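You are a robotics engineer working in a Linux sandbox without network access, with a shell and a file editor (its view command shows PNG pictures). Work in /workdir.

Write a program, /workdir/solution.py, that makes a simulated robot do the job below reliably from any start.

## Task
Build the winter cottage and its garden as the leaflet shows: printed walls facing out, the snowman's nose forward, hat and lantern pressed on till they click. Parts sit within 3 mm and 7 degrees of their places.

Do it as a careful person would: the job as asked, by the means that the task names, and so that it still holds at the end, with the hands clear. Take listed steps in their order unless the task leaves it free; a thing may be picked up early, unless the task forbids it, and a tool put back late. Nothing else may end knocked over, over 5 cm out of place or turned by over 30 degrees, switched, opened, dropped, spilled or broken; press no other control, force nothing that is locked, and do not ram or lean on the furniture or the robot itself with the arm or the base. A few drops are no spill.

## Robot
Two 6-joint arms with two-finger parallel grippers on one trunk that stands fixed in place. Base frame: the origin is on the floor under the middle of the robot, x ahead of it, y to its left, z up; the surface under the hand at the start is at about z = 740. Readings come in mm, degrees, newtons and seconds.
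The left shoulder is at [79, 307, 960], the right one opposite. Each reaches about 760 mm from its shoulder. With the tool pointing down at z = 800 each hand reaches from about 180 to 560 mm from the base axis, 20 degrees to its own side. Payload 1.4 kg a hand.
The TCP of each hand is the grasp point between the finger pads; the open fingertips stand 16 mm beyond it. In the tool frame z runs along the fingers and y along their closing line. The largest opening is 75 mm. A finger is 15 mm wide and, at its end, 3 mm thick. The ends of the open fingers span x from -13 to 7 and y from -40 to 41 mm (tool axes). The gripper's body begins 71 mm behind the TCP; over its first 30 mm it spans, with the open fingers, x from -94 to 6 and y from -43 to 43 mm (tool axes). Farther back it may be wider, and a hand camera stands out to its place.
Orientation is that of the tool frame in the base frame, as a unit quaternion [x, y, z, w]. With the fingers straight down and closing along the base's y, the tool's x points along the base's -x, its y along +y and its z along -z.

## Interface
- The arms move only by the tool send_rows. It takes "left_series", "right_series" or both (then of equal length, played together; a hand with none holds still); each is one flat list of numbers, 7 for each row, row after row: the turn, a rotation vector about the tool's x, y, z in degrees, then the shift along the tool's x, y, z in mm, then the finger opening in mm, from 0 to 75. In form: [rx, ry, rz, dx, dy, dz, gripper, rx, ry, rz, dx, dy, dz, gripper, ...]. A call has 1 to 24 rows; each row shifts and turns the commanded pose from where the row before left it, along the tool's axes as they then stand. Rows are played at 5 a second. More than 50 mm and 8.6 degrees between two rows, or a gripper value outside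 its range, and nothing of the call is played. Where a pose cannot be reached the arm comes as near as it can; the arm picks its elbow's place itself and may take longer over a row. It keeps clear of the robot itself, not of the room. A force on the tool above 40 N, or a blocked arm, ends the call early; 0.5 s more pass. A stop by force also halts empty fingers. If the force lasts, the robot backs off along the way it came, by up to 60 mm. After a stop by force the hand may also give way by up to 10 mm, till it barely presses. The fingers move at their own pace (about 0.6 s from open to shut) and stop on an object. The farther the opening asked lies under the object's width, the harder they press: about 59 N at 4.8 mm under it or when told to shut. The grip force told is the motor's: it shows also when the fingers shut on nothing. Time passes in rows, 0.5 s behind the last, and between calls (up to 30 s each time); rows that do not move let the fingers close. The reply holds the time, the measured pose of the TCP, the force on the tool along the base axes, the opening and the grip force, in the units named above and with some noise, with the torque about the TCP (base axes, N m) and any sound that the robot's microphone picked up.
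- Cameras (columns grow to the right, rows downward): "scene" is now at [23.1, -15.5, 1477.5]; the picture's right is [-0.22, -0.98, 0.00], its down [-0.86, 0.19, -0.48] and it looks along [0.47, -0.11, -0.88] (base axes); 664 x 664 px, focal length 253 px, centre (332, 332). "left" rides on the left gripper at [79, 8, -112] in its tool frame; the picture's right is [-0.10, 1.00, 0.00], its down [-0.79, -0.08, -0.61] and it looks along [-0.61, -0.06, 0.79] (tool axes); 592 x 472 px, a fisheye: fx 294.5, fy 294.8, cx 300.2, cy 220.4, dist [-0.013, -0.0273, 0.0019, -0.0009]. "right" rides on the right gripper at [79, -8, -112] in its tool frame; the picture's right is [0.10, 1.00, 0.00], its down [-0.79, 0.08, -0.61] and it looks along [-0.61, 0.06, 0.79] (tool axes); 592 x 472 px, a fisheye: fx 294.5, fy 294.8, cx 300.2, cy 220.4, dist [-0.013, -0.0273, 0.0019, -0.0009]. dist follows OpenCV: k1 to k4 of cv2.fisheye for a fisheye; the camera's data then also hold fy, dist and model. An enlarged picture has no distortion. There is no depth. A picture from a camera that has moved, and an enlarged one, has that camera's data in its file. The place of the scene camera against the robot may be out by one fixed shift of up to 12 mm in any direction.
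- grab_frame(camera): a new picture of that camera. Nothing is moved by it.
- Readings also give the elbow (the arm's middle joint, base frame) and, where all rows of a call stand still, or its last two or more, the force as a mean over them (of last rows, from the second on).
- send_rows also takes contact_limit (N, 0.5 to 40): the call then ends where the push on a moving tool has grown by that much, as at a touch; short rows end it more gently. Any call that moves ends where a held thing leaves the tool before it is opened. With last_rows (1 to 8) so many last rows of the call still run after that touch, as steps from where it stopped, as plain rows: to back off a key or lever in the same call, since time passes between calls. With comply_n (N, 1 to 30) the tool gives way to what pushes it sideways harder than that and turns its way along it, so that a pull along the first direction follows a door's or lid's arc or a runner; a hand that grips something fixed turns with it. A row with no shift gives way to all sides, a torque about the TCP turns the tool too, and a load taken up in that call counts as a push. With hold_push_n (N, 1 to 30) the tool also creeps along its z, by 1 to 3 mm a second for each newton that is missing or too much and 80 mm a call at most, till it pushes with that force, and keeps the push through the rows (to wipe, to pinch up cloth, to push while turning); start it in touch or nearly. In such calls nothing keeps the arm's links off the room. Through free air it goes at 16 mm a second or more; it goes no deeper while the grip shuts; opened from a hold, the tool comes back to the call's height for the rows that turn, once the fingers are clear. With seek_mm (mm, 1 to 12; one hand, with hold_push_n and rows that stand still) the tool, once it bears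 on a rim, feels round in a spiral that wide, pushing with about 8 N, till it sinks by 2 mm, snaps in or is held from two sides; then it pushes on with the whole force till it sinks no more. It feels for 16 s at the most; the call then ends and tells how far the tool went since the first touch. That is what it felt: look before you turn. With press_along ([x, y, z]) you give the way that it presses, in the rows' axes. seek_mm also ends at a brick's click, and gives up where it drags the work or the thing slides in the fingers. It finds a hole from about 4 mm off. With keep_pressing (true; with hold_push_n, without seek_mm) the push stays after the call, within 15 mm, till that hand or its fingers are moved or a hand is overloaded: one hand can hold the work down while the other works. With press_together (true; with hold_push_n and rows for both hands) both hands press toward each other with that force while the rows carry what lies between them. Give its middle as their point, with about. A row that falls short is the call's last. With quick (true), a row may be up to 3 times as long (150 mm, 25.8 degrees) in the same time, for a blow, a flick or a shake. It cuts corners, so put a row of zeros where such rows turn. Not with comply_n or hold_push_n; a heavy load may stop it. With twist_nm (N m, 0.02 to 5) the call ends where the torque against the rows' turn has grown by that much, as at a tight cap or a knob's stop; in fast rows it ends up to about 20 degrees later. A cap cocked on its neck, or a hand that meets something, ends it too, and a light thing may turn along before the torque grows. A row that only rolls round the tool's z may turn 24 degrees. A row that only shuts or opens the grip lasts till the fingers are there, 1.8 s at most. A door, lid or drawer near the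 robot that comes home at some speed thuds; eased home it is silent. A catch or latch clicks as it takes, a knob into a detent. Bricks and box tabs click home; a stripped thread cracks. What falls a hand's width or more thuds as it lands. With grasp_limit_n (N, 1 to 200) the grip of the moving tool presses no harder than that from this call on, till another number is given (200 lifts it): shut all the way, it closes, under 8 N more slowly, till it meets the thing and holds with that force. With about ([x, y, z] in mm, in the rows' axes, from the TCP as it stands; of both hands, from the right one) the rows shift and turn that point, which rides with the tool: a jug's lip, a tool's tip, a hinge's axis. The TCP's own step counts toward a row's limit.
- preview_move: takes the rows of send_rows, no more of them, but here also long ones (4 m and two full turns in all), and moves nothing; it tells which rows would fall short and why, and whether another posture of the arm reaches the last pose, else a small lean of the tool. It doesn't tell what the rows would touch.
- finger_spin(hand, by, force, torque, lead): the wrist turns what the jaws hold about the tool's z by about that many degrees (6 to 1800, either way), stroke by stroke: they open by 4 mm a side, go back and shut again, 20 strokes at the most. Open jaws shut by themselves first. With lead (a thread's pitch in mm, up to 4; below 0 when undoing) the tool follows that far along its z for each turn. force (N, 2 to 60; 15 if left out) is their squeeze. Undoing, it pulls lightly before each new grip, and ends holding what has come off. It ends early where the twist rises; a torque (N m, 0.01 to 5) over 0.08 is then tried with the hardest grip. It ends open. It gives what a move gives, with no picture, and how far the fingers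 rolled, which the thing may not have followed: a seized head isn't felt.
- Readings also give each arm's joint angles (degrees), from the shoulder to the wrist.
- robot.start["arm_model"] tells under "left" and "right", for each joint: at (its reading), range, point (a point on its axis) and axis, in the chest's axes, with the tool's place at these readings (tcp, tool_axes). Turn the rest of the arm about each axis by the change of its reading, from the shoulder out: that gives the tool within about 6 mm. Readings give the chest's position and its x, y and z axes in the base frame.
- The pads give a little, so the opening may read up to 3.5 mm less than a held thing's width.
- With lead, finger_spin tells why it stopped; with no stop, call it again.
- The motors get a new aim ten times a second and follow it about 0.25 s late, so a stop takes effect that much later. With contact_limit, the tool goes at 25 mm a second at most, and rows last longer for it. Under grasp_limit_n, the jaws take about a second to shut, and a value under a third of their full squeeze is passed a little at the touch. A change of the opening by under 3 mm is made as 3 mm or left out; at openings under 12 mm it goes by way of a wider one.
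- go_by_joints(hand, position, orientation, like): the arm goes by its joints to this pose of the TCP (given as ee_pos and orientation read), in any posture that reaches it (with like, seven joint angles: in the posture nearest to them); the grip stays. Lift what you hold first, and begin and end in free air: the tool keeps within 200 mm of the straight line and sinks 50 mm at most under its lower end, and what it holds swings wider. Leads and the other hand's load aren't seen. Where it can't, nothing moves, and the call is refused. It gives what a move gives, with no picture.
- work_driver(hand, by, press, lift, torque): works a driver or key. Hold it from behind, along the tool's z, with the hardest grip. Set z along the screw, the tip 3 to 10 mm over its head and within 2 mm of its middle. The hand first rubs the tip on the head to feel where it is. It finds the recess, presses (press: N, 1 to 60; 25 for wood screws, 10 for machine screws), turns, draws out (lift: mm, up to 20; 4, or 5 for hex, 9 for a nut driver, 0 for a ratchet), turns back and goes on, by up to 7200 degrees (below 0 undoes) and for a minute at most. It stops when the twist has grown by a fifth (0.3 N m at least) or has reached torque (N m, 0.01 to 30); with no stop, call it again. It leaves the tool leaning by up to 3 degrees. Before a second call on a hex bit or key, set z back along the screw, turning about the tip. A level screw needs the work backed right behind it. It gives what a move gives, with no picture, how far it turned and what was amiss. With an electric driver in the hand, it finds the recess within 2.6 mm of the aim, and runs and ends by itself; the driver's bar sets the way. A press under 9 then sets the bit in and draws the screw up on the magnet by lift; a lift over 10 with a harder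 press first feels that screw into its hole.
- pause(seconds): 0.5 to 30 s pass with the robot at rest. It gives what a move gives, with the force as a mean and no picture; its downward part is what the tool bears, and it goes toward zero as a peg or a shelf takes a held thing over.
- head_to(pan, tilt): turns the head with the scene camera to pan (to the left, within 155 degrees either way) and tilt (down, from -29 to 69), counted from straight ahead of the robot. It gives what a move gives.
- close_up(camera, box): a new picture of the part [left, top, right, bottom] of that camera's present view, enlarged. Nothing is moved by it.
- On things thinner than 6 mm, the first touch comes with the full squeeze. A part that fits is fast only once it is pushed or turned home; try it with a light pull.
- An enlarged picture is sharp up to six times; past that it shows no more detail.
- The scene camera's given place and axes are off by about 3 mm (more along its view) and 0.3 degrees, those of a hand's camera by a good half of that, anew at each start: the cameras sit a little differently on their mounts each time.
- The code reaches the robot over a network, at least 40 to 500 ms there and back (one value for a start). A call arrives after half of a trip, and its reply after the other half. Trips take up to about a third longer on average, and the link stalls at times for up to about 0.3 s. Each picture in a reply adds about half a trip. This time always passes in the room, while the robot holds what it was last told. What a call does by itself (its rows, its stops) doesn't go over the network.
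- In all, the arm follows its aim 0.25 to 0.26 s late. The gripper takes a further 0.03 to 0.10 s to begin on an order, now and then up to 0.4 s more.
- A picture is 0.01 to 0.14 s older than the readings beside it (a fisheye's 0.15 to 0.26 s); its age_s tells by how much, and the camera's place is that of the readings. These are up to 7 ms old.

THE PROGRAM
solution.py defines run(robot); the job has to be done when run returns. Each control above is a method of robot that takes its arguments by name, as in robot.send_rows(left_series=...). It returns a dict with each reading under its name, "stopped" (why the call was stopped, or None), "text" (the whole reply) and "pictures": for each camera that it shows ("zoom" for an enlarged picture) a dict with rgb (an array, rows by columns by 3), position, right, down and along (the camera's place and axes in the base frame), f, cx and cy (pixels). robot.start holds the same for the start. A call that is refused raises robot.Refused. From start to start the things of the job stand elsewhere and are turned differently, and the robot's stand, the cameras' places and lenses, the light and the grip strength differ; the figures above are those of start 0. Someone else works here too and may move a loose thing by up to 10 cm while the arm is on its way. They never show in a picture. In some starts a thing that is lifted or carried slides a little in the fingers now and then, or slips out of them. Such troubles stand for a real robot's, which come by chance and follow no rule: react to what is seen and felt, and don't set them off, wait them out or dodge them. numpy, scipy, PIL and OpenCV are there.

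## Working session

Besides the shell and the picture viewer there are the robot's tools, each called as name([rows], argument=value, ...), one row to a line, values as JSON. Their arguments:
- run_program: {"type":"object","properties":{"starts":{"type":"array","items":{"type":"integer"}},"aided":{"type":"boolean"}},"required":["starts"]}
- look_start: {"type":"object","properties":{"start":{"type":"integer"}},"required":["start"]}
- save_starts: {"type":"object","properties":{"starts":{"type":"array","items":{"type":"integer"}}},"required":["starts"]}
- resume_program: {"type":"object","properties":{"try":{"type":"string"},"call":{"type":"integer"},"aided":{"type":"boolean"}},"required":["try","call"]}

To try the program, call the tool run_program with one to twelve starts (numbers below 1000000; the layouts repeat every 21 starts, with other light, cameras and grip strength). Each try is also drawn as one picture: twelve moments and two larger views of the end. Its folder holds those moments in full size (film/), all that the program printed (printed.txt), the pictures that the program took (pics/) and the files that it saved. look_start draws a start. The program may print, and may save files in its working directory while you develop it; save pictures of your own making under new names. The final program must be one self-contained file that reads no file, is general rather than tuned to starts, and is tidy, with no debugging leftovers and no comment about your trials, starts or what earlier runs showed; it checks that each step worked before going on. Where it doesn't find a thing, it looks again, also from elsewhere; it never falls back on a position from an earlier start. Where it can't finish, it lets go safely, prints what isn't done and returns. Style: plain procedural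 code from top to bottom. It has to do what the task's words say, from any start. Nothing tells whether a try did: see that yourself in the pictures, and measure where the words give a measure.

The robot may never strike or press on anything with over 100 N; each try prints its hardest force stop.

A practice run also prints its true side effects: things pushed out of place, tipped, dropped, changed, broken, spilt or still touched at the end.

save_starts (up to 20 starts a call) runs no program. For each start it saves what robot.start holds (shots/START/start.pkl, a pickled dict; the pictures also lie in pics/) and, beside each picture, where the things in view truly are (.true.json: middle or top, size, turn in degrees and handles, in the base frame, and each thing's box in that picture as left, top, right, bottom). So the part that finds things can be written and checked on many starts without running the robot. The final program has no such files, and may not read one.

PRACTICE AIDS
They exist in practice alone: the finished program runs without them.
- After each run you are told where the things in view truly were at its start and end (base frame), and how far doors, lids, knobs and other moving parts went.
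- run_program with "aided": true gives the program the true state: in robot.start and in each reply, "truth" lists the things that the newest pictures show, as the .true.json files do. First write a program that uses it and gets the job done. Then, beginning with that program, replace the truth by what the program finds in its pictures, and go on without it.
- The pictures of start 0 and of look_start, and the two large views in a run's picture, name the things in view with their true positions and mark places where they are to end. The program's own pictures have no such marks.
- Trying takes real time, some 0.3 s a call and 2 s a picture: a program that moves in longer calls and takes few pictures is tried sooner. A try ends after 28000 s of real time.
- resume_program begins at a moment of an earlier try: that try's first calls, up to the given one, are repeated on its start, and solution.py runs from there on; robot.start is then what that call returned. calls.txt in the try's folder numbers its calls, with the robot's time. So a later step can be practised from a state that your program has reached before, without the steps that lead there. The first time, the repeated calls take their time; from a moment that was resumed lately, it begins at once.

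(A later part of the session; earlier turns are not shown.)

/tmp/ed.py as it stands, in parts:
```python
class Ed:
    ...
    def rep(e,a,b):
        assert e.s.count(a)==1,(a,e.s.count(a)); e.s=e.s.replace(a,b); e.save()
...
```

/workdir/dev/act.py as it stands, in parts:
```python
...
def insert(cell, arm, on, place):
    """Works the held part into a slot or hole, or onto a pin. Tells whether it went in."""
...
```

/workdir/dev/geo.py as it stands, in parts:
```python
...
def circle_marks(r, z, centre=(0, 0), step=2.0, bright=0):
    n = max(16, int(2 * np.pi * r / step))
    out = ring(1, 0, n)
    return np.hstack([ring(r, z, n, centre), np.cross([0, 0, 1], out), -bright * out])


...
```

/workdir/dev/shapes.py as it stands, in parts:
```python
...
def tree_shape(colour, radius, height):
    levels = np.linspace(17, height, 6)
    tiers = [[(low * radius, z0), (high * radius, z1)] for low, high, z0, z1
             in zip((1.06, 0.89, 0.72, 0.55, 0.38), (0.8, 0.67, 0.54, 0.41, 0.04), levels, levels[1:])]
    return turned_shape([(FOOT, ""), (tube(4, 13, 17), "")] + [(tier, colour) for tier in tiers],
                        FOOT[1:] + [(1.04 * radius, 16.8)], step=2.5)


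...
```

```bash
cd /workdir/dev; cat shapes.py vis.py
```

```text
# ---------------------------------------------------------------- the kit

SLOTS = {"door": (0, 0.5, 0), "back": (0, 69.5, 180), "left": (-38.5, 35, -90), "right": (38.5, 35, 90),
         "front left": (-68, -76, 0), "front right": (68, -76, 0),
         "far left": (-117, -34, -90), "far right": (117, -34, 90)}
HOLES = {"green tree": (-94, 56), "teal tree": (94, 56), "gold tree": (-78, -16), "lamp post": (-38, -38),
         "snowman body": (70, -34)}
GATE = [(-23, -76), (23, -76)]
RECESS = (0, 35)
RACK_SLOTS = [(x, y) for x in (-52, 52) for y in (-60, -20, 20, 60)]
HOLDER_HOLES = [(-60, 55), (0, 55), (60, 55), (-60, -5), (0, -5)]
HOLDER_POSTS = [(-60, -59), (0, -59)]
PEG_DEPTH, RECESS_DEPTH = 10.0, 4.0


def paint(form, material, x0, x1, y0, y1, z0, z1):
    inside = ((form["skin"][:, :3] >= (x0, y0, z0)) & (form["skin"][:, :3] <= (x1, y1, z1))).all(1)
    form["materials"] = np.where(inside, material, form["materials"])


def base_shape():
    marks = [loop_marks(rectangle(0, 0, 260, 180, 0), 6, 1), circle_marks(18.7, 0, RECESS, 3, -1)]
    for x, y, angle in SLOTS.values():
        marks.append(loop_marks(rectangle(x, y, *((3.6, 41) if angle % 180 else (41, 3.6)), 0), 3, -1))
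    marks += [circle_marks(9.5, 0, hole, 2.5, -1) for hole in HOLES.values()]
    marks += [loop_marks(rectangle(x, y, 13, 13, 0), 2.5, -1) for x, y in GATE]
    form = shape([(box(-130, 130, -90, 90, -18, 0), "")], marks, step=7)
    paint(form, "snow", -129, 129, -89, 89, -1, 1)
    paint(form, "", -45, 45, -82, 75, -1, 1)
    for x, y in HOLES.values():
        paint(form, "", x - 11, x + 11, y - 11, y + 11, -1, 1)
        paint(form, "hole", x - 6, x + 6, y - 6, y + 6, -1, 1)
    return form


def rack_shape():
    marks = [loop_marks(rectangle(0, 0, 190, 160, 0), 6)]
    return shape([(box(-95, 95, -80, 80, -16, 0), "")], marks, step=7)


def holder_shape():
    marks = [loop_marks(rectangle(0, 0, 170, 160, 0), 6)] + [circle_marks(9.5, 0, c, 2.5, -1) for c in HOLDER_HOLES]
    return shape([(box(-85, 85, -80, 80, -12, 0), "")], marks, step=7)


def leaflet_shape():
    sheet = rectangle(0, 148.5, 420, 297, 0)
    corners = apply(pose(turn("x", 60)), sheet)
    marks = loop_marks(sheet, 8, 1) @ np.kron(np.eye(3), turn("x", 60).T)
    return whole([solid(np.vstack([corners, corners * (1, 0, 0) + (0, 190, 0)]))], [marks], [], None, [])


def upright(outline, y):
    return [(x, y, z) for x, z in outline]


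def flat_shape(outlines, edge, material, prints=()):
    """A part of 3 mm board with a tab: convex outlines, the outer edge, and printed fields on the face toward -y."""
    tab = [(-20, 0), (-20, -10), (20, -10), (20, 0)]
    pieces = [(np.array(upright(o, -1.5) + upright(o, 1.5), float), material) for o in list(outlines) + [tab]]
    marks = [loop_marks(upright(edge + tab, y)) for y in (-1.5, 1.5)]
    marks += [line_marks((x, -1.5, z), (x, 1.5, z), 1.0, trim=0.3) for x, z in edge + tab[1:3]]
    for _, x0, x1, z0, z1 in prints:
        marks.append(loop_marks(upright([(x0, z0), (x1, z0), (x1, z1), (x0, z1)], -1.5)))
    form = shape(pieces, marks)
    if prints:
        paint(form, "blue", -39, 39, -2, -1.4, 1, 97)
    for colour, x0, x1, z0, z1 in prints:
        paint(form, "", x0 - 2, x1 + 2, -2, -1.4, z0 - 2, z1 + 2)
        paint(form, colour, x0 + 3, x1 - 3, -2, -1.4, z0 + 3, z1 - 3)
    return form


def wall_shape(outline, prints):
    return flat_shape([outline], outline, "", prints)


def fence_shape():
    pickets = [[(x + 4, 0), (x + 4, 26.5), (x, 30.5), (x - 4, 26.5), (x - 4, 0)] for x in range(30, -31, -12)]
    rails = [[(-34, z0), (34, z0), (34, z1), (-34, z1)] for z0, z1 in ((0, 7), (16, 21))]
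    edge = [(34, 0)]
    for picket in pickets:
        edge += [(picket[0][0], 21)] + picket[1:4] + [(picket[4][0], 21)]
    return flat_shape(pickets + rails, edge + [(-34, 0)], "white")


def roof_shape():
    pieces, marks = [(box(-9, 9, -9, 9, 44, 75), "")], []
    for s in (-1, 1):
        section = [(0, 53.1), (51 * s, 2.1), (48.9 * s, 0), (0, 48.9)]
        pieces.append((np.array(upright(section, -46) + upright(section, 46)), "purple"))
        marks += [line_marks((x, -46, z), (x, 46, z)) for x, z in section[1:3]]
        marks += [line_marks(*upright(ends, y)) for y in (-46, 46) for ends in (section[:2], section[2:])]
        marks += [line_marks((9 * s, y, 45), (9 * s, y, 75)) for y in (-9, 9)]
    form = shape(pieces, marks + [loop_marks(rectangle(0, 0, 18, 18, 75))], step=4)
    paint(form, "", -16, 16, -47, 47, 0, 76)
    paint(form, "white", -7, 7, -45, -10, 46, 54)
    paint(form, "white", -7, 7, 10, 45, 46, 54)
    form["materials"][form["skin"][:, 5] < 0.3] = ""
    return form


def tube(r, z0, z1):
    return [(r, z0), (r, z1)]


FOOT = [(8.3, 0), (9, 0.8), (9, 13)]


def tree_shape(colour, radius, height):
    levels = np.linspace(17, height, 6)
    tiers = [[(low * radius, z0), (high * radius, z1)] for low, high, z0, z1
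             in zip((1.06, 0.89, 0.72, 0.55, 0.38), (0.8, 0.67, 0.54, 0.41, 0.04), levels, levels[1:])]
    return turned_shape([(FOOT, ""), (tube(4, 13, 17), "")] + [(tier, colour) for tier in tiers],
                        FOOT[1:] + [(1.04 * radius, 16.8)], step=2.5)


def head_shape():
    nose = apply(pose(turn("x", 90), (0, 0, 8.3)), np.vstack([ring(2.2, 10.5, 8), ring(0.5, 17, 8)]))
    marks = [line_marks((2.1 * s, -11, 8.3), (0.5 * s, -17, 8.3), 0.5) for s in (-1, 1)]
    for s in (-1, 1):
        eye = pose(turn("z", 22.5 * s) @ turn("x", 71), (0, 0, 8.5))
        rim = circle_marks(1.15, 11.15, bright=-1)
        marks.append(np.hstack([apply(eye, rim[:, :3]), rim[:, 3:] @ np.kron(np.eye(2), eye[:3, :3].T)]))
    form = turned_shape([], [(6.65, 17.1), (2.35, 17.1), (6.65, -0.1), (2.35, -0.1)], [(nose, "orange")], marks, 1.0,
                        [(11, 8.5, 0, 17)])
    paint(form, "", -3.5, 3.5, -3.5, 3.5, -1, 18)
    for x in (-4.2, 4.2):
        paint(form, "black", x - 0.7, x + 0.7, -12, -5, 11.4, 12.8)
    paint(form, "black", -1.6, 1.6, -1.6, 1.6, -1, 18)
    return form


def gate_post_shape():
    marks = [loop_marks(rectangle(0, 0, 12, 12, z), 1.5) for z in (0, 44)]
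    marks += [line_marks((x, y, 0), (x, y, 44)) for x in (-6, 6) for y in (-6, 6)]
    return turned_shape([], [], [(box(-6, 6, -6, 6, 0, 44), "red")], marks, globes=[(4.5, 48, 44, 52.5)])


def kit_shapes():
    gable = [(40, 0), (40, 58), (0, 98), (-40, 58), (-40, 0)]
    side = [(32.5, 0), (32.5, 56.5), (-32.5, 56.5), (-32.5, 0)]
    return {
        "base": base_shape(), "rack": rack_shape(), "holder": holder_shape(), "leaflet": leaflet_shape(),
        "door gable": wall_shape(gable, [("red", -13.5, 13.5, 0.5, 45)]),
        "window gable": wall_shape(gable, [("yellow", -31, -7, 17, 45), ("yellow", 7, 31, 17, 45)]),
        "side wall": wall_shape(side, [("yellow", -14.5, 14.5, 16, 44)]),
        "fence": fence_shape(), "roof": roof_shape(), "gate post": gate_post_shape(), "snowman head": head_shape(),
        "green tree": tree_shape("green", 16, 97), "teal tree": tree_shape("teal", 14, 79),
        "gold tree": tree_shape("gold", 12, 61),
        "tea light": turned_shape([(tube(18, 0, 17), "white"), ([(2, 17), (4, 24), (3, 30), (0.5, 36)], "orange")],
                                  [(18, 0), (18, 17)]),
        "snowman body": turned_shape([(FOOT, "white"), (tube(9.6, 37, 39.5), "red"), (tube(2, 39.5, 63.5), "")],
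                                     [FOOT[1], (9.6, 37), (9.6, 39.5), (2, 63.5)], globes=[(14.3, 25.5, 13, 37)]),
        "lamp post": turned_shape([(profile, "black") for profile in (
            FOOT, [(5.2, 13), (5.2, 25), (3.3, 30)], tube(3.3, 30, 60.2), [(3.3, 60.2), (4.8, 62.2), (4.8, 64)],
            [(2, 64), (2, 69), (1.3, 70)])], FOOT[1:] + [(4.8, 64), (1.3, 70)]),
        "hat": turned_shape([(tube(10.5, 0, 1.6), "black"), ([(6.6, 1.6), (7, 13.5)], "black")],
                            [(10.5, 0), (10.5, 1.6), (7, 13.5)], step=1.5),
        "lantern": turned_shape([(tube(6.72, 0, 6), "yellow"), ([(6.72, 6), (7.5, 13.2)], "yellow"),
                                 ([(8.45, 13.2), (8.45, 14.5), (1.9, 19.1)], "black"), ([(1.9, 19.1), (1.2, 21.2)], "black")],
                                [(6.72, 0), (2.3, 0), (7.5, 13.2), (8.45, 13.2), (8.45, 14.5)], step=1.5)}


def finger_corners(sign, opening):
    tip = [(16, -3, 3), (-4, -22, 6), (-30, -46, 13)]
    root = [(-30, -46, 13), (-52, -94, 23), (-70, -94, 23)]
    return [np.array([(x, sign * (opening / 2 + y), z) for z, back, thick in rows for x in (back, 7)
                      for y in (0, thick)], float) for rows in (tip, root)]


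def hand_shape(hand, opening):
    y = 8 * SIDE[hand]
    pieces = finger_corners(-1, opening) + finger_corners(1, opening)
    pieces += [box(-94, 6, -43, 43, -88, -66), np.vstack([ring(30, z, 8, (-44, 0)) for z in (-145, -88)]),
               box(-20, 72, y - 8, y + 8, -128, -117)]
    return whole([solid(corners) for corners in pieces], [], [], None, [])


def building_steps():
    """The parts in the leaflet's order, each with what it sits on and its pose on that."""
    def slot(name):
        x, y, angle = SLOTS[name]
        return "base", pose(turn("z", angle), (x, y, 0))

    steps = {"tea light": ("base", pose(None, RECESS + (-RECESS_DEPTH,))),
             "door gable": slot("door"), "window gable": slot("back"),
             "side wall 1": slot("right"), "side wall 2": slot("left"), "roof": ("base", pose(None, RECESS + (49.1,)))}
    for name in ("green tree", "teal tree", "gold tree", "snowman body", "lamp post"):
        steps[name] = "base", pose(None, HOLES[name] + (-PEG_DEPTH,))
    for name, on, height in (("lantern", "lamp post", 64), ("snowman head", "snowman body", 39.5),
                             ("hat", "snowman body", 56.5)):
        steps[name] = on, pose(None, (0, 0, height))
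    for k, place in enumerate(GATE):
        steps["gate post %d" % (k + 1)] = "base", pose(None, place + (-PEG_DEPTH,))
    for k, place in enumerate(("far right", "far left", "front right", "front left")):
        steps["fence %d" % (k + 1)] = slot(place)
    return steps


STEPS = building_steps()


# ---------------------------------------------------------------- pictures

def make_view(picture):
    """A picture with its camera: T holds the camera's right, down, along and place."""
    axes = np.array([picture["right"], picture["down"], picture["along"]], float).T
    rgb = np.asarray(picture["rgb"], np.float32)
    return {"T": pose(Rotation.from_matrix(axes).as_matrix(), picture["position"]), "rgb": rgb, "f": picture["f"],
            "fy": picture.get("fy", picture["f"]), "cx": picture["cx"], "cy": picture["cy"],
            "dist": picture["dist"] if picture.get("model") == "fisheye" else None}


def project(view, points):
    x, y, z = np.moveaxis(apply(inv(view["T"]), points), -1, 0)
    if view["dist"] is None:
        scale = 1 / np.maximum(z, 1.0)
    else:
        r = np.maximum(np.hypot(x, y), 1e-9)
        t = np.minimum(np.arctan2(r, z), 1.5)
        k = view["dist"]
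        scale = t * (1 + t * t * (k[0] + t * t * (k[1] + t * t * (k[2] + t * t * k[3])))) / r
    return np.stack([view["cx"] + view["f"] * x * scale, view["cy"] + view["fy"] * y * scale], -1) - PIXEL_CENTRE


def in_picture(view, uv, margin=3):
    height, width = view["rgb"].shape[:2]
    ok = (uv[..., 0] > margin) & (uv[..., 0] < width - 1 - margin) & (uv[..., 1] > margin)
    ok &= uv[..., 1] < height - 1 - margin
    if view["dist"] is not None:
        ok &= np.hypot(uv[..., 0] - view["cx"], uv[..., 1] - view["cy"]) < 285
    return ok


def sample(image, uv):
    uv = np.asarray(uv, np.float32)
    return cv2.remap(image, uv[..., 0], uv[..., 1], cv2.INTER_LINEAR, borderMode=cv2.BORDER_REPLICATE)


def shifted(T, pivot, twist):
    """The pose T, shifted by twist[:3] and turned by twist[3:] about the pivot."""
    R = rot(twist[3:])
    return pose(R, pivot + twist[:3] - R @ pivot) @ T


def spread(shift, degrees, R=np.eye(3)):
    """Covariance of a pose that is unsure by these mm and degrees along the axes R."""
    cov = np.zeros((6, 6))
    cov[:3, :3] = R @ np.diag(np.broadcast_to(shift, 3) ** 2.0) @ R.T
    cov[3:, 3:] = R @ np.diag(np.radians(np.broadcast_to(degrees, 3)) ** 2) @ R.T
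    return cov


def picture_edges(view, marks, pivot):
    """Where the edge points fall in the picture, their normals, and how they move with a twist about the pivot."""
    uv = project(view, marks[:, :3])
    flow = np.stack([project(view, marks[:, :3] + 0.1 * e) - uv for e in np.eye(3)], 2) * 10
    tangent = np.einsum("nij,nj->ni", flow, marks[:, 3:6])
    length = np.linalg.norm(tangent, axis=1)
    scale = np.linalg.norm(flow, axis=(1, 2)) / np.sqrt(2)
    normal = np.stack([-tangent[:, 1], tangent[:, 0]], 1) / np.maximum(length, 1e-9)[:, None]
    side = np.sign(np.einsum("ni,nij,nj->n", normal, flow, marks[:, 6:]))
    normal[side < 0] *= -1
    motion = np.concatenate([flow, np.cross((marks[:, :3] - pivot)[:, None, :], flow)], 2)
    ok = in_picture(view, uv) & (length > 0.25 * scale)
    return {"uv": uv[ok], "normal": normal[ok], "signed": side[ok] != 0, "motion": motion[ok], "scale": scale[ok]}


def edge_maps(rgb, shrink):
    """Edge strength (0 to 1) across 8 directions, then of a rise in brightness along 16."""
    tone = np.log(cv2.GaussianBlur(rgb, (0, 0), 0.7) + 30)
    tone = cv2.resize(tone, None, fx=1 / shrink, fy=1 / shrink, interpolation=cv2.INTER_AREA)
    tone = cv2.transform(tone, 2.2 * np.eye(3) - 0.4)
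    gx, gy = (cv2.Sobel(tone, cv2.CV_32F, *d, scale=0.25) for d in ((1, 0), (0, 1)))
    xx, xy, yy, lx, ly = (cv2.transform(a, np.full((1, 3), 1 / 3)) for a in (gx * gx, gx * gy, gy * gy, gx, gy))
    maps = []
    for k in range(24):
        c, s = float(np.cos(k * np.pi / 8)), float(np.sin(k * np.pi / 8))
        along = np.sqrt(np.abs(s * s * xx - 2 * c * s * xy + c * c * yy))
        if k < 8:
            e = np.maximum(np.sqrt(np.abs(c * c * xx + 2 * c * s * xy + s * s * yy)) - along, 0)
        else:
            e = np.maximum(-c * lx - s * ly - along, 0)
        maps.append(cv2.GaussianBlur(e * e / (e * e + (0.1 if k < 8 else 0.25) ** 2), (0, 0), 0.8))
    return np.array(maps)


def coarse_search(views, edges, cov):
    """The twist within the covariance that lays most edge points on edges of the pictures."""
    rng = np.random.default_rng(0)
    sizes, axes = np.linalg.eigh(cov)
    root = axes * np.sqrt(sizes.clip(0))
    parts = []
    for view, e in zip(views, edges):
        if len(e["uv"]) < 5:
            continue
        keep = rng.permutation(len(e["uv"]))[:220]
        k = np.round(np.arctan2(e["normal"][keep, 1], e["normal"][keep, 0]) * 8 / np.pi).astype(int)
        motion = (e["motion"][keep] @ root).astype(np.float32)
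        reach = np.sqrt((motion ** 2).sum((1, 2)).mean())
        low = np.maximum(e["uv"].min(0) - 3 * reach - 16, 0).astype(int)
        high = (e["uv"].max(0) + 3 * reach + 16).astype(int)
        parts.append((view["rgb"][low[1]:high[1], low[0]:high[0]], (e["uv"][keep] - low).astype(np.float32), motion,
                      np.where(e["signed"][keep], 8 + k % 16, k % 8), reach, {}))
    if not parts:
        return np.zeros(6)
    width, best = 1.0, np.zeros((1, 6))
    for count in (2500, 900, 600, 500, 400):
        tries = best[rng.integers(len(best), size=count)] + width * rng.standard_normal((count, 6))
        tries[:len(best)] = best
        score = -0.006 * (tries ** 2).sum(1)
        for rgb, uv, motion, channel, reach, maps in parts:
            least = np.log2(max(rgb.shape) / 450)
            shrink = int(2 ** np.clip(np.round(max(least, np.log2(reach * width / 3.5 + 1e-6))), 0, 3))
            if shrink not in maps:
                maps[shrink] = edge_maps(rgb, shrink)
            at = (uv[:, :, None] + motion @ tries.T.astype(np.float32) + 0.5) / shrink
            u = np.clip(at[:, 0].astype(int), 0, maps[shrink].shape[2] - 1)
            v = np.clip(at[:, 1].astype(int), 0, maps[shrink].shape[1] - 1)
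            score += maps[shrink][channel[:, None], v, u].sum(0) / sum(len(p[1]) for p in parts)
        best = tries[np.argsort(-score)[:max(4, count // 80)]]
        width *= 0.42
    return root @ best[0]


def nearest_edges(view, e, reach):
    """For each edge point, the distance along its normal to the best edge within reach, and that edge's strength."""
    steps = np.arange(-np.ceil(reach) - 1.5, np.ceil(reach) + 1.6, 0.5)
    along = e["normal"][:, ::-1] * [1, -1]
    line = e["uv"][:, None] + steps[None, :, None] * e["normal"][:, None]
    profile = sum(sample(view["rgb"], line + t * along[:, None]) for t in (-1, 0, 1)) / 3
    profile = gaussian_filter1d(profile, 1.2, axis=1, mode="nearest")
    rise = (profile[:, 2:] - profile[:, :-2]) / (profile.mean(1, keepdims=True) + 30)
    strength = np.where(e["signed"][:, None], np.maximum(rise.mean(2), 0), np.sqrt(rise.mean(2) ** 2 + 5 * rise.var(2)))
    steps = steps[1:-1]
    peak = (strength[:, 1:-1] >= strength[:, :-2]) & (strength[:, 1:-1] > strength[:, 2:])
    worth = peak * strength[:, 1:-1] / (strength[:, 1:-1] + 0.06) * np.exp(-0.5 * (steps[1:-1] / (0.8 * reach)) ** 2)
    k = worth.argmax(1) + 1
    a, b, c = (strength[np.arange(len(k)), k + d] for d in (-1, 0, 1))
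    offset = steps[k] + 0.25 * (a - c) / np.minimum(a - 2 * b + c, -1e-9)
    return np.clip(offset, -reach - 1, reach + 1), np.where(worth.max(1) > 0, b, 0)


def fit(views, find_marks, T, pivot, cov, search=True):
    """Fits edges to pictures, starting at pose T with the covariance cov about the pivot.

    find_marks(view, T) gives the visible edge points. Returns the pose, its covariance and the share of points on edges.
    """
    pivot = np.asarray(pivot, float)
    twist = np.zeros(6)
    if search:
        edges = [picture_edges(view, find_marks(view, T), pivot) for view in views]
        twist = coarse_search(views, edges, cov)
    prior = np.linalg.inv(cov + 1e-12 * np.eye(6))
    for reach in (4, 3, 2.5, 2, 2):
        now = shifted(T, pivot, twist)
        rows, offsets, weights, units = [np.zeros((0, 6))], [[]], [[]], [[]]
        for view in views:
            e = picture_edges(view, find_marks(view, now), pivot + twist[:3])
            if len(e["uv"]) < 5:
                continue
            unit = max(1.0, 0.22 * np.median(e["scale"]))
            offset, strength = nearest_edges(view, e, reach * unit)
            rows.append(np.einsum("ni,nij->nj", e["normal"], e["motion"]) / unit)
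            offsets.append(offset / unit)
            weights.append(strength ** 2 / (strength ** 2 + np.where(e["signed"], 0.05, 0.02) ** 2))
            units.append(np.full(len(offset), min(1.0, 150 / len(offset))))
        rows, offsets, weights, units = np.vstack(rows), np.hstack(offsets), np.hstack(weights), np.hstack(units)
        step = np.zeros(6)
        for _ in range(4):
            left = offsets - rows @ step
            w = units * weights / (1 + (left / (0.25 * reach)) ** 2) ** 2
            info = rows.T @ (w[:, None] * rows) + prior
            step = np.linalg.solve(info, rows.T @ (w * offsets) - prior @ twist)
        twist = twist + step
    share = float(np.mean(weights * (np.abs(offsets - rows @ step) < 1.0))) if len(rows) else 0.0
    return {"T": shifted(T, pivot, twist), "cov": np.linalg.inv(info), "share": share, "count": len(rows),
            "twist": twist, "surprise": float(np.sqrt(twist @ prior @ twist))}


def mosaic(views):
    """Joins enlarged pictures, taken from one place, into one view."""
    f = max(view["f"] for view in views)
    spans = np.array([(np.array([[0, 0], view["rgb"].shape[1::-1]]) - (view["cx"], view["cy"])) * f / view["f"]
                      for view in views])
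    low = np.floor(spans[:, 0].min(0))
    size = tuple(int(n) for n in spans[:, 1].max(0) - low)
    rgb = np.zeros(size[::-1] + (3,), np.float32)
    for view, span in zip(views, spans):
        k = f / view["f"]
        shift = span[0] - low + (k - 1) * PIXEL_CENTRE
        cv2.warpAffine(view["rgb"], np.array([[k, 0, shift[0]], [0, k, shift[1]]]), size, rgb, cv2.INTER_LINEAR,
                       cv2.BORDER_TRANSPARENT)
    return {"T": views[0]["T"], "rgb": rgb, "f": f, "fy": f, "cx": -low[0], "cy": -low[1], "dist": None}
```

```bash
cd /workdir/dev; cat dev.py; cat /tmp/cp.py /tmp/fits.py /tmp/scale.py /tmp/pl2.py; cat sum.sh log.sh
```

```text
# ---------------------------------------------------------------- DEV ONLY
import pickle, time, copy, sys, os
np.set_printoptions(precision=2, suppress=True, linewidth=200)
DEV = {"n": 0, "t": 0.0, "pics": 0, "truth": None, "log": []}


class Spy:
    def __init__(s, robot):
        s.robot = robot; s.Refused = robot.Refused; s.start = robot.start

    def __getattr__(s, name):
        f = getattr(s.robot, name)

        def call(**k):
            r = f(**k)
            DEV["n"] += 1
            DEV["pics"] += len(r.get("pictures", {}))
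            DEV["t"] = r.get("t", DEV["t"])
            if r.get("truth"):
                DEV["truth"] = r["truth"]
                for t in r["truth"]:
                    if "garden base" in t["name"]: DEV["base"] = t
            DEV["last"] = r if "t" in r else DEV.get("last")
            if r.get("stopped"): say("STOPPED", r["stopped"])
            for line in r["text"].split("\n"):
                if any(w in line for w in ("sound", "click", "thud", "heard")): say("TEXT", line)
            return r
        return call


def say(*a):
    with open("log.txt", "a") as f: print("[%d %.0fs]" % (DEV["n"], DEV["t"]), *a, file=f)


def trace(tag, found, views, form, T, screens):
    say("fit %-18s share %.2f n %d col %.2f surprise %.1f d" % (tag, found["share"], found["count"], found.get("colour", 0), found["surprise"]),
        found["twist"][:3].round(1), np.degrees(found["twist"][3:]).round(1), "sd", np.sqrt(np.diag(found["cov"])[:3]).round(2))
    versus(tag.replace("held ", ""), form, T)
    view = views[-1]
    im = view["rgb"].astype(np.uint8)[..., ::-1].copy()
    for u, v in project(view, visible_marks(form, T, view["T"][:3, 3], screens)[:, :3]):
        if 0 <= u < im.shape[1] - 1 and 0 <= v < im.shape[0] - 1: cv2.circle(im, (int(u * 8), int(v * 8)), 7, (0, 255, 0), -1, cv2.LINE_AA, 3)
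    cv2.putText(im, "%d %s %.2f" % (DEV["n"], tag, found["share"]), (5, 22), 0, 0.7, (255, 0, 255), 2)
    cv2.imwrite("fit_%04d_%s.jpg" % (DEV["n"], tag.replace(" ", "_")), im, [cv2.IMWRITE_JPEG_QUALITY, 88])
    DEV["log"].append({"n": DEV["n"], "tag": tag, "T": T, "cam": view["T"], "share": found["share"], "pic": DEV["pics"], "screens": [(t[1], t[2]) for t in screens[-2:]]})


def true_frame():
    b = DEV["base"]
    B = DEV["cell"]["things"]["base"]["T"]
    yaw = b["yaw"] + ((heading(B) - b["yaw"] + 90) // 180) * 180
    if abs(heading(B) - yaw) < 0.6: yaw = heading(B)
    return pose(turn("z", yaw), np.array(b["centre"]) + (0, 0, 9)) @ inv(B)


def versus(name, form, T):
    if "base" not in DEV or "cell" not in DEV: return
    T = true_frame() @ T
    c = apply(T, form["centre"])
    word = " ".join(w for w in name.split() if not w.isdigit()).replace(" tree", " paper tree")
    near = [t for t in DEV["truth"] if word in t["name"]]
    if not near: return
    t = min(near, key=lambda t: np.linalg.norm(c - t["centre"]))
    z = apply(T, form["corners"])[:, 2]
    say("vs", name, "true-mine", (t["centre"] - c).round(1), "tilt %d/%.0f" % (t["tilt"], np.degrees(np.arccos(min(1, T[2, 2])))),
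        "yaw %d/%.0f" % (t["yaw"], heading(T)), "foot,top", (np.array(t["foot_top_z"]) - (z.min(), z.max())).round(1))


def trace_board(tag, found, arm, views, marks, pivot):
    say("fit %-18s share %.2f n %d surprise %.1f d" % (tag, found["share"], found["count"], found["surprise"]),
        found["twist"][:3].round(1), np.degrees(found["twist"][3:]).round(1))
    DEV["log"].append({"n": DEV["n"], "tag": "board " + tag, "hand": arm["hand"], "q": arm["q"], "way": arm["way"], "seat": arm["seat"], "holds": arm["holds"],
                       "cam": views[0]["T"], "T": found["T"], "cov": found["cov"], "pivot": pivot, "share": found["share"], "twist": found["twist"], "pic": DEV["pics"]})
    if found["share"] > 0.7 and not SAVE_BASE: return
    view = views[0]
    im = view["rgb"].astype(np.uint8)[..., ::-1].copy()
    for u, v in project(view, marks(view, found["T"])[:, :3]):
        if 0 <= u < im.shape[1] - 1 and 0 <= v < im.shape[0] - 1: cv2.circle(im, (int(u * 8), int(v * 8)), 5, (0, 255, 0), -1, cv2.LINE_AA, 3)
    cv2.imwrite("fit_%04d_%s.jpg" % (DEV["n"], tag), im, [cv2.IMWRITE_JPEG_QUALITY, 88])


def trace_miss(arm, T):
    d = tool_pose(arm) @ inv(T)
    say("miss", (tool_pose(arm)[:3, 3] - T[:3, 3]).round(1), np.degrees(rotvec(d[:3, :3])).round(1))


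def trace_inch(arm, miss):
    extra = ()
    if "asked" in arm: extra = ("asked", arm.pop("asked").round(2), "got", (arm["q"] - DEV["q0"]).round(2))
    DEV["q0"] = arm["q"]
    say("inch %.2f" % np.linalg.norm(miss), miss.round(1), *extra)


def checkpoint(cell, tag):
    DEV["cell"] = cell
    state = {k: v for k, v in cell.items() if k not in ("robot", "forms", "grips")}
    state["things"] = {n: {k: v for k, v in t.items() if k not in ("form", "relief")} for n, t in cell["things"].items()}
    state["arms"] = {h: dict(a, lens=dict(a["lens"], rgb=np.broadcast_to(0, a["lens"]["rgb"].shape).shape)) for h, a in cell["arms"].items()}
    cell["robot"].pause(seconds=0.5)
    state["t"] = DEV["t"]
    pickle.dump(state, open("cp_%d.pkl" % DEV["n"], "wb"))
    pickle.dump(DEV["log"], open("fits.pkl", "wb"))
    say("CHECKPOINT", tag, "cpu %.0f" % time.process_time(), "MB", __import__("resource").getrusage(0).ru_maxrss // 1024)


def restore(robot, path, n):
    cell = pickle.load(open(path, "rb"))
    cell.update(robot=robot, forms=kit_shapes(), grips={})
    for t in cell["things"].values(): t["form"] = cell["forms"][t["kind"]]
    for a in cell["arms"].values(): a["lens"]["rgb"] = np.zeros(a["lens"]["rgb"], np.uint8)
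    DEV["n"] = n
    DEV["cell"] = cell
    return cell


def truth(word):
    return [{k: t[k] for k in ("name", "centre", "yaw", "tilt", "foot_top_z")} for t in DEV["truth"] or [] if word in t["name"]]


def which_start(robot):
    d = pickle.load(open("/workdir/dev/starts.pkl", "rb"))
    v = robot.start["right_ee_pos"] + robot.start["left_ee_pos"] + robot.start["head pan, tilt"]
    return min(d, key=lambda i: np.abs(np.array(d[i]) - v).sum())


def run(robot):
    import traceback
    try:
        experiment(Spy(robot))
    except Exception:
        say("CRASH", traceback.format_exc().split("solution.py")[-1][:400])
        open("crash.txt", "w").write(traceback.format_exc())
import sys; sys.path.insert(0,'/workdir/dev')
import pickle, numpy as np
src=''.join(open('/workdir/dev/%s.py'%m).read() for m in 'head kin geo vis shapes find survey arm room plan look act job'.split())
exec(src)
np.set_printoptions(precision=2, suppress=True, linewidth=200)
def say(*a): print(*a)
def trace(*a): pass
trace_board=trace_inch=trace
FORMS=kit_shapes()
def load(path):
    cell = pickle.load(open('/workdir/runs/'+path, "rb"))
    cell.update(robot=None, forms=FORMS, grips={})
    for t in cell["things"].values(): t["form"] = cell["forms"][t["kind"]]
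    for a in cell["arms"].values(): a["lens"]["rgb"] = np.zeros(a["lens"]["rgb"], np.uint8)
    return cell
def show(cell):
    for n,t in cell['things'].items():
        print('%-14s'%n, t['on'], None if t['T'] is None else (t['T'][:3,3].round(), round(heading(t['T'])), round(np.degrees(np.arccos(min(1,t['T'][2,2]))))), t['done'])
exec(open('/workdir/dev/lib.py').read())
def entries(run):
    L=pickle.load(open(run+'/fits.pkl','rb'))
    fs=[f for f in sorted(glob.glob(run+'/pics/*.png'),key=lambda f:int(os.path.basename(f).split('_')[0])) if not os.path.basename(f).startswith('000')]
    for e in L:
        e['run']=run; e['file']=fs[e['pic']-1] if e['pic']-1<len(fs) else None; e['files']=fs
    return L
def view_of(e,back=0):
    return dict(make_view(load(e['files'][e['pic']-1-back])),T=e['cam'])
FORMS=kit_shapes()
def say(*a): pass
exec(open('/tmp/fits.py').read())
A=sum((entries(r) for r in sorted(glob.glob('/workdir/runs/029_*'))),[])
for name in sys.argv[1].split(','):
    out=[];sh=[]
    for e in A:
        if e['tag'].rstrip(' 12')==name and e['share']>0.5 and e['T'][2,2]>0.999 and e['T'][2,3]>746.5 and e['file'] and 'zoom' in e['file']:
            v=view_of(e); form=FORMS[name]; c=apply(e['T'],form['centre']); ray=c-v['T'][:3,3]; D=np.linalg.norm(ray); ray/=D
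            cov=spread(0.7,(0.7,0.7,3*(name in('snowman head','gate post')))); cov[:3,:3]+=36*np.outer(ray,ray)
            scr=[(hand_shape('right',0),np.eye(4),0)]
            b=pose(turn('z',0),(e['T'][0,3],e['T'][1,3],758)); scr=[(FORMS['holder'],b,-0.2)] if e['T'][2,3]<757 else []
            f=fit_shape([v],form,e['T'],cov,scr,False); f=fit_shape([v],form,f['T'],cov,scr,False)
            f0=fit_shape([v],form,e['T'],spread(0.5,0.5),scr,False)
            if f['count']>50:
                out.append((apply(f['T'],form['centre'])-c)@ray/D*100); sh.append((e['share'],f0['share'],f['share']))
            if len(out)>=24: break
    print(name,len(out),'depth %% median %.2f mad %.2f'%(np.median(out),np.median(np.abs(out-np.median(out)))),'share old/new/free',np.median(sh,0).round(2))
import sys; sys.path.insert(0,'/tmp')
from pl import *
dx=float(sys.argv[1])
ab=lambda name:''.join(w[:2] for w in name.split())
def tag(th,m):
    G=inv(th['T'])@m['tool']
    return '%s%s%.0f/%.0f'%(m['arm']['hand'][0].upper(),'e'*bool(th['kind']=='fence' and abs(G[1,1])<.5),np.degrees(np.arccos(-G[2,2])),m['cost'])
def clear(cell,*a):
    s=''
    for n in STEPS:
        m=plan_aside(cell,n,*a)
        if m: th=cell['things'][n]; s+='{%s:%s@%d,%d}'%(ab(n),tag(th,m),*m['stop'][1][:2,3]); th['T']=pose_on(cell,*m['stop'])
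    return s
for i in (map(int,sys.argv[2:]) if len(sys.argv)>2 else range(20)):
    cell=mk(i);s='%d:'%i;t=time.time()
    for a in cell['arms'].values(): a['errors'][0]=dx
    s+=clear(cell)
    for k,name in enumerate(STEPS):
        th=cell['things'][name]
        s+=' '+ab(name)+'='
        b={'door gable':'rack','window gable':'base'}.get(name)
        T=plan_drag(cell,b) if b else None
        if T is not None:
            s+=clear(cell,b,T); h=plan_handle(cell,b,T)
            s+='[%s,%s,%.0f,%.0f]'%(b,h and ab(h[0]),(T-cell['things'][b]['T'])[0,3],heading(T)-heading(cell['things'][b]['T']))
            if h: move_board(cell,b,T)
        if th['T'] is None: s+='?'
        for leg in range(4 if th['T'] is not None else 0):
            m=plan_move(cell,name)
            if m is None:
                maps=room_maps(cell,[name])
                s+='NONE(%d,%d)'%tuple(np.isfinite(grip_costs(cell,th['kind'],T,9,maps)[0]).sum() for T in (th['T'],pose_on(cell,*STEPS[name])));break
            s+=tag(th,m)
            th['T']=pose_on(cell,*m['stop'])
            if m['last leg']: break
            s+='>'
        th['T']=pose_on(cell,*STEPS[name]); th['on']='base'
    print(' '.join(w for w in s.split(' ') if not __import__('re').fullmatch(r'\w+=[LR]\d+/[0-7]|siwa.=L\d+/1\d>R\d+/\d',w)),'%.0fs'%(time.time()-t),flush=True)
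#!/bin/bash
# sum.sh run : one line per part
python3 - "$@" <<'PY'
import sys,re,glob
for d in sorted(glob.glob('/workdir/runs/%s*'%sys.argv[1])):
    print('==',d.split('/')[-1]); cur=''
    for l in open(d+'/log.txt'):
        m=re.match(r'\[(\d+) (\d+)s\] (.*)',l)
        if not m: continue
        n,t,x=m.groups()
        if x.startswith('CHECKPOINT'):
            if cur and not re.fullmatch(r'\d+ [\w ]+:( [LR](>\w+?)?\d+( "snap")?( in[01]\([-\d.]+\))?)*',cur): print(cur[:260])
            cur='%s %s:'%(n,x[11:].split(' cpu')[0])
        elif x.startswith('plan '):
            w=re.search(r'(left|right) (\w+) ([\d.e+]+)',x); cur+=' %s%s%.0f'%(w[1][0].upper(),'' if w[2]=='goal' else '>'+w[2],float(w[3]))
        elif x.startswith('IN '): w=x.split(); cur+=' in%s(%s)'%(w[-3],w[-1])
        elif x.startswith('RESULT'): cur+=' FAIL'*x.endswith('False')
        elif x.startswith('TEXT'): cur+=' "'+x[12:]+'"'
        elif x.startswith('DRAG'): cur+=' drag-'+x.split()[1]
        elif x.split()[0] in('GAVE','LOST','MISSED','STOPPED','CRASH','NO','search','BAD','ODD','SLID','ADJUST','DUMP','REFUSED','HIDDEN','other'): cur+=' %s@%s'%(x.split()[0]+(x.split()[1] if x.startswith('NO ') else ''),n)
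    print(cur,t)
PY
#!/bin/bash
# log.sh run from to [pattern]
grep -v "\[{\|\] \[\]" /workdir/runs/$1/log.txt | awk -v a=$2 -v b=$3 '{n=substr($1,2)+0; if(n>=a&&n<=b)print}' | cut -c1-170 | sed 's/  */ /g; s/steer to/st/; s/surprise/su/; s/share/sh/; s/\[ /[/g; s/ \]/]/g; s/^\[\([0-9]*\) [0-9]*s\]/\1/; s/ sd \[.*//' | grep -E "${4:-.}"
```

```bash
cd /workdir/dev; sed -n 60,192p geo.py
```

```text
        a, b, c = hull.points[triangle]
        n = int(np.ceil(max(np.linalg.norm(b - a), np.linalg.norm(c - a), np.linalg.norm(c - b)) / step * 1.5))
        i, j = np.nonzero(np.add.outer(np.arange(n + 1), np.arange(n + 1)) <= n)
        points = a + np.outer(i / n, b - a) + np.outer(j / n, c - a)
        rows.append(np.hstack([points, np.tile(face[:3], (len(i), 1))]))
    rows = np.vstack(rows)
    return rows[np.unique(np.round(rows[:, :3] / step + 0.21), axis=0, return_index=True)[1]]


def whole(solids, marks, contour, skin, materials):
    corners = np.vstack([piece["corners"] for piece in solids])
    centre = (corners.min(0) + corners.max(0)) / 2
    return {"solids": solids, "marks": np.vstack([np.zeros((0, 9))] + list(marks)), "skin": skin, "globes": [],
            "contour": np.array(contour, float).reshape(-1, 4), "materials": np.array(materials, "U6"),
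            "corners": corners, "centre": centre, "radius": np.linalg.norm(corners - centre, axis=1).max()}


def shape(pieces, marks=(), contour=(), step=3.0):
    """pieces: (corners of a convex piece, its material); marks: edges; contour: profile of the round faces."""
    solids = [solid(corners) for corners, _ in pieces]
    skin, materials = [], []
    for corners, material in pieces:
        rows = surface_points(corners, step)
        rows = rows[distance_to(solids, rows[:, :3] + 0.4 * rows[:, 3:]) > 0]
        skin.append(rows)
        materials += [material] * len(rows)
    return whole(solids, marks, contour, np.vstack(skin), materials)


def ball(r, centre, z0, z1):
    """Profile of a ball between two heights."""
    a = np.linspace(*np.arcsin(np.clip((np.array([z0, z1]) - centre) / r, -0.995, 0.995)), 8)
    return list(zip(r * np.cos(a), centre + r * np.sin(a)))


def turned_shape(sections, circles, pieces=(), marks=(), step=2.0, globes=()):
    """A round part. sections: convex (radius, height) profiles with materials; circles: its sharp rims.

    globes: white balls on its axis, each as radius, centre and the heights between which it shows.
    """
    contour, pieces = [], list(pieces)
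    for profile, material in list(sections) + [(ball(*globe), "white") for globe in globes]:
        pieces.append((np.vstack([ring(r, z, 20) for r, z in profile]), material))
    for profile, _ in sections:
        for (r0, z0), (r1, z1) in zip(profile, profile[1:]):
            length = np.hypot(r1 - r0, z1 - z0)
            n = max(1, int(round(length / 1.2)))
            for t in (np.arange(n) + 0.5) / n:
                contour.append((r0 + t * (r1 - r0), z0 + t * (z1 - z0), (z1 - z0) / length, (r0 - r1) / length))
    marks = list(marks) + [circle_marks(r, z, step=1.4) for r, z in circles]
    return dict(shape(pieces, marks, contour, step), globes=globes)


def joined(members):
    """One shape made of several (shape, pose)."""
    marks, skin, solids = [], [], []
    for form, T in members:
        R = T[:3, :3].T
        marks.append(np.hstack([apply(T, form["marks"][:, :3]), form["marks"][:, 3:6] @ R, form["marks"][:, 6:] @ R]))
        skin.append(np.hstack([apply(T, form["skin"][:, :3]), form["skin"][:, 3:] @ R]))
        solids += [solid(apply(T, piece["corners"])) for piece in form["solids"]]
    return whole(solids, marks, [], np.vstack(skin), np.hstack([form["materials"] for form, _ in members]))


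def distance_to(solids, points):
    """Distance of each point from the nearest piece (negative inside; never too large)."""
    best = np.full(len(points), np.inf)
    for piece in solids:
        best = np.minimum(best, (points @ piece["normals"].T + piece["offsets"]).max(1))
    return best


def hidden(solids, eye, points, grow):
    """Which points are hidden from the eye by the pieces, these grown by so many mm."""
    out = np.zeros(len(points), bool)
    rays = points - eye
    squares = (rays * rays).sum(1)
    for piece in solids:
        t = np.clip(rays @ (piece["centre"] - eye) / squares, 0, 1)
        near = np.linalg.norm(eye + t[:, None] * rays - piece["centre"], axis=1) < piece["radius"] + abs(grow)
        near = np.nonzero(near & ~out)[0]
        if len(near) == 0:
            continue
        start = piece["normals"] @ eye + piece["offsets"] - grow
        slope = rays[near] @ piece["normals"].T
        slope[np.abs(slope) < 1e-9] = 1e-9
        t = -start / slope
        enter = np.where(slope < 0, t, 0).max(1)
        leave = np.where(slope > 0, t, 1).min(1)
        out[near] = np.maximum(enter, 0) < np.minimum(leave, 1)
    return out


def covered(screens, eye, points):
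    """screens: (shape, pose, margin) of everything that may stand in the way."""
    out = np.zeros(len(points), bool)
    rays = points - eye
    squares = (rays * rays).sum(1)
    for form, T, margin in screens:
        middle = apply(T, form["centre"]) - eye
        t = np.clip(rays @ middle / squares, 0, 1)
        near = np.nonzero(~out & (np.linalg.norm(t[:, None] * rays - middle, axis=1) < form["radius"] + abs(margin)))[0]
        if len(near):
            back = inv(T)
            out[near] = hidden(form["solids"], apply(back, eye), apply(back, points[near]), margin)
    return out


def visible_marks(form, T, eye, screens=()):
    """The edges of a shape at pose T that the eye sees, in the base frame."""
    local = apply(inv(T), eye)
    marks = [form["marks"]]
    if len(form["contour"]):
        r, z, nr, nz = form["contour"].T
        c = (nr * r + nz * (z - local[2])) / np.maximum(nr * np.hypot(local[0], local[1]), 1e-9)
        ok = np.abs(c) < 0.98
        for sign in (-1, 1):
            a = np.arctan2(local[1], local[0]) + sign * np.arccos(c[ok])
            points = np.stack([r[ok] * np.cos(a), r[ok] * np.sin(a), z[ok]], 1)
            tangents = np.cross(np.stack([nr[ok] * np.cos(a), nr[ok] * np.sin(a), nz[ok]], 1), points - local)
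            tangents /= np.linalg.norm(tangents, axis=1, keepdims=True)
            marks.append(np.hstack([points, tangents, 0 * points]))
    for r, centre, z0, z1 in form["globes"]:
        way = local - (0, 0, centre)
        near = r / np.linalg.norm(way)
        R = Rotation.align_vectors([way], [(0, 0, 1)])[0].as_matrix()
        outline = circle_marks(r * np.sqrt(1 - near ** 2), r * near, step=1.3) @ np.kron(np.eye(3), R.T)
        outline[:, 2] += centre
        marks.append(outline[(outline[:, 2] > z0) & (outline[:, 2] < z1)])
    marks = np.vstack(marks)
    marks = marks[~hidden(form["solids"], local, marks[:, :3], -0.08)]
    marks = np.hstack([apply(T, marks[:, :3]), marks[:, 3:6] @ T[:3, :3].T, marks[:, 6:] @ T[:3, :3].T])
    return marks[~covered(screens, eye, marks[:, :3])]
```

```bash
cd /workdir/dev; grep -h "gripped" ../runs/029_*/log.txt | sed 's/.*gripped //' | awk '{n=$1" "$2; if ($3 ~ /^[0-9]$/) {w=$4;f=$5} else if ($2 ~ /^[0-9.]+$/) {n=$1; w=$2; f=$3} else {w=$3; f=$4}; a[n]=a[n]" "w} END{for(k in a) print k":"a[k]}' | cut -c1-220
python3 - <<'E'
import sys; sys.path.insert(0,'/workdir/dev')
from ed import Ed
e=Ed('shapes.py')
e.rep("circle_marks(1.15, 11.15, bright=-1)","circle_marks(1.15, 10.9, bright=-1)")
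e.rep("[(11, 8.5, 0, 17)])","[(10.75, 8.5, 0, 17)])")
e.rep('tree_shape("teal", 14, 79)','tree_shape("teal", 14.2, 79)')
e.rep('tree_shape("gold", 12, 61)','tree_shape("gold", 12.2, 61)')
E
cat ed.py; python3 /tmp/scale.py "snowman head,teal tree,gold tree"
```

```text
lantern: 15.4 15.5 15.6 15.3 15.8 12.6 15.5 15.7 13.0 15.7 15.6 20.4 15.6 15.6 12.6 15.7
gate post: 11.2 11.2 11.4 11.4 11.3 11.3 11.5 11.5 11.4 11.2 11.4 11.2 11.3 11.3 11.5 11.5 11.2 11.2 11.3 11.3 11.2 11.2 11.4 11.4
fence: 1 2 3 4 1 2 3 4 1 2 3 4 1 2 3 3 4 1 2 3 4 1 2 3 4 4 1 2 3 4 1 2 3 4 1 2 3 4 1 2 3 4 1 2 3 4 1 2 3 4
lamp post: 9.9 3.9 4.7 9.8 9.8 9.8 9.9 9.9 9.8 9.7 9.6 9.6 9.6 9.6 9.6
snowman head: 19.8 20.5 20.3 19.2 20.0 19.9 20.4 20.4 18.9 18.9 20.4 19.2 20.3
hat: 12.8 0.0 0.0 12.9 12.5 12.7 13.0 12.9 12.8 12.9 12.8 12.8 12.8
door gable: 2.2 2.2 2.2 2.3 2.3 2.0 2.2 2.2 2.3 2.3 2.2 2.2 2.1 2.1 2.1 2.2 2.2 2.2 2.1 2.3 2.0 2.2 2.1
tea light: 34.2 33.8 33.9 34.1 34.1 34.0 34.2 34.0 34.6 34.1 34.0 34.2
gold tree: 20.5 21.3 20.3 19.8 20.3 20.7 22.7 21.5 22.1 21.4 22.1 21.4 21.4 21.2 21.1
green tree: 26.2 26.2 25.7 26.4 25.7 25.6 26.7 26.0 26.9 26.9 27.8 24.0 23.9 26.7 26.4 26.2
window gable: 2.2 2.2 2.3 2.3 2.0 2.2 2.2 2.2 2.1 2.3 0.0 2.1 2.1 2.1 2.2 2.2 2.2 2.1 2.4 2.0 1.9
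snowman body: 27.5 27.4 27.7 27.6 27.3 27.4 27.5 27.4 27.5 27.4 27.6 27.4
roof: 15.4 15.4 15.6 15.6 15.2 15.3 15.3 15.3 15.2 15.4 15.3 15.2 15.4
teal tree: 23.7 23.9 22.6 22.6 22.9 24.0 23.5 22.6 22.7 0.6 20.5 23.0 23.2 23.2
side wall: 2.2 2.2 2.2 2.2 2.2 2.3 2.3 2.3 2.0 2.0 2.3 2.0 2.2 2.2 2.2 2.1 2.1 2.3 2.1 2.1 2.1 2.2 2.2 2.1 2.1 2.1 2.1 2.2 2.2 2.2 2.2 2.2 2.2 2.2 2.3 2.1 2.2 2.0 2.4 2.1 2.2
class Ed:
    def __init__(e,f): e.f='/workdir/dev/'+f; e.s=open(e.f).read()
    def rep(e,a,b):
        assert e.s.count(a)==1,(a,e.s.count(a)); e.s=e.s.replace(a,b); e.save()
    def between(e,a,b,new):
        i=e.s.index(a); j=e.s.index(b,i+1) if b else len(e.s); e.s=e.s[:i]+new+e.s[j:]; e.save()
    def save(e): open(e.f,'w').write(e.s)
snowman head 20 depth % median 0.48 mad 0.34 share old/new/free [0.71 0.75 0.79]
teal tree 22 depth % median -1.18 mad 0.46 share old/new/free [0.57 0.67 0.73]
gold tree 21 depth % median -1.11 mad 0.30 share old/new/free [0.63 0.62 0.68]
```

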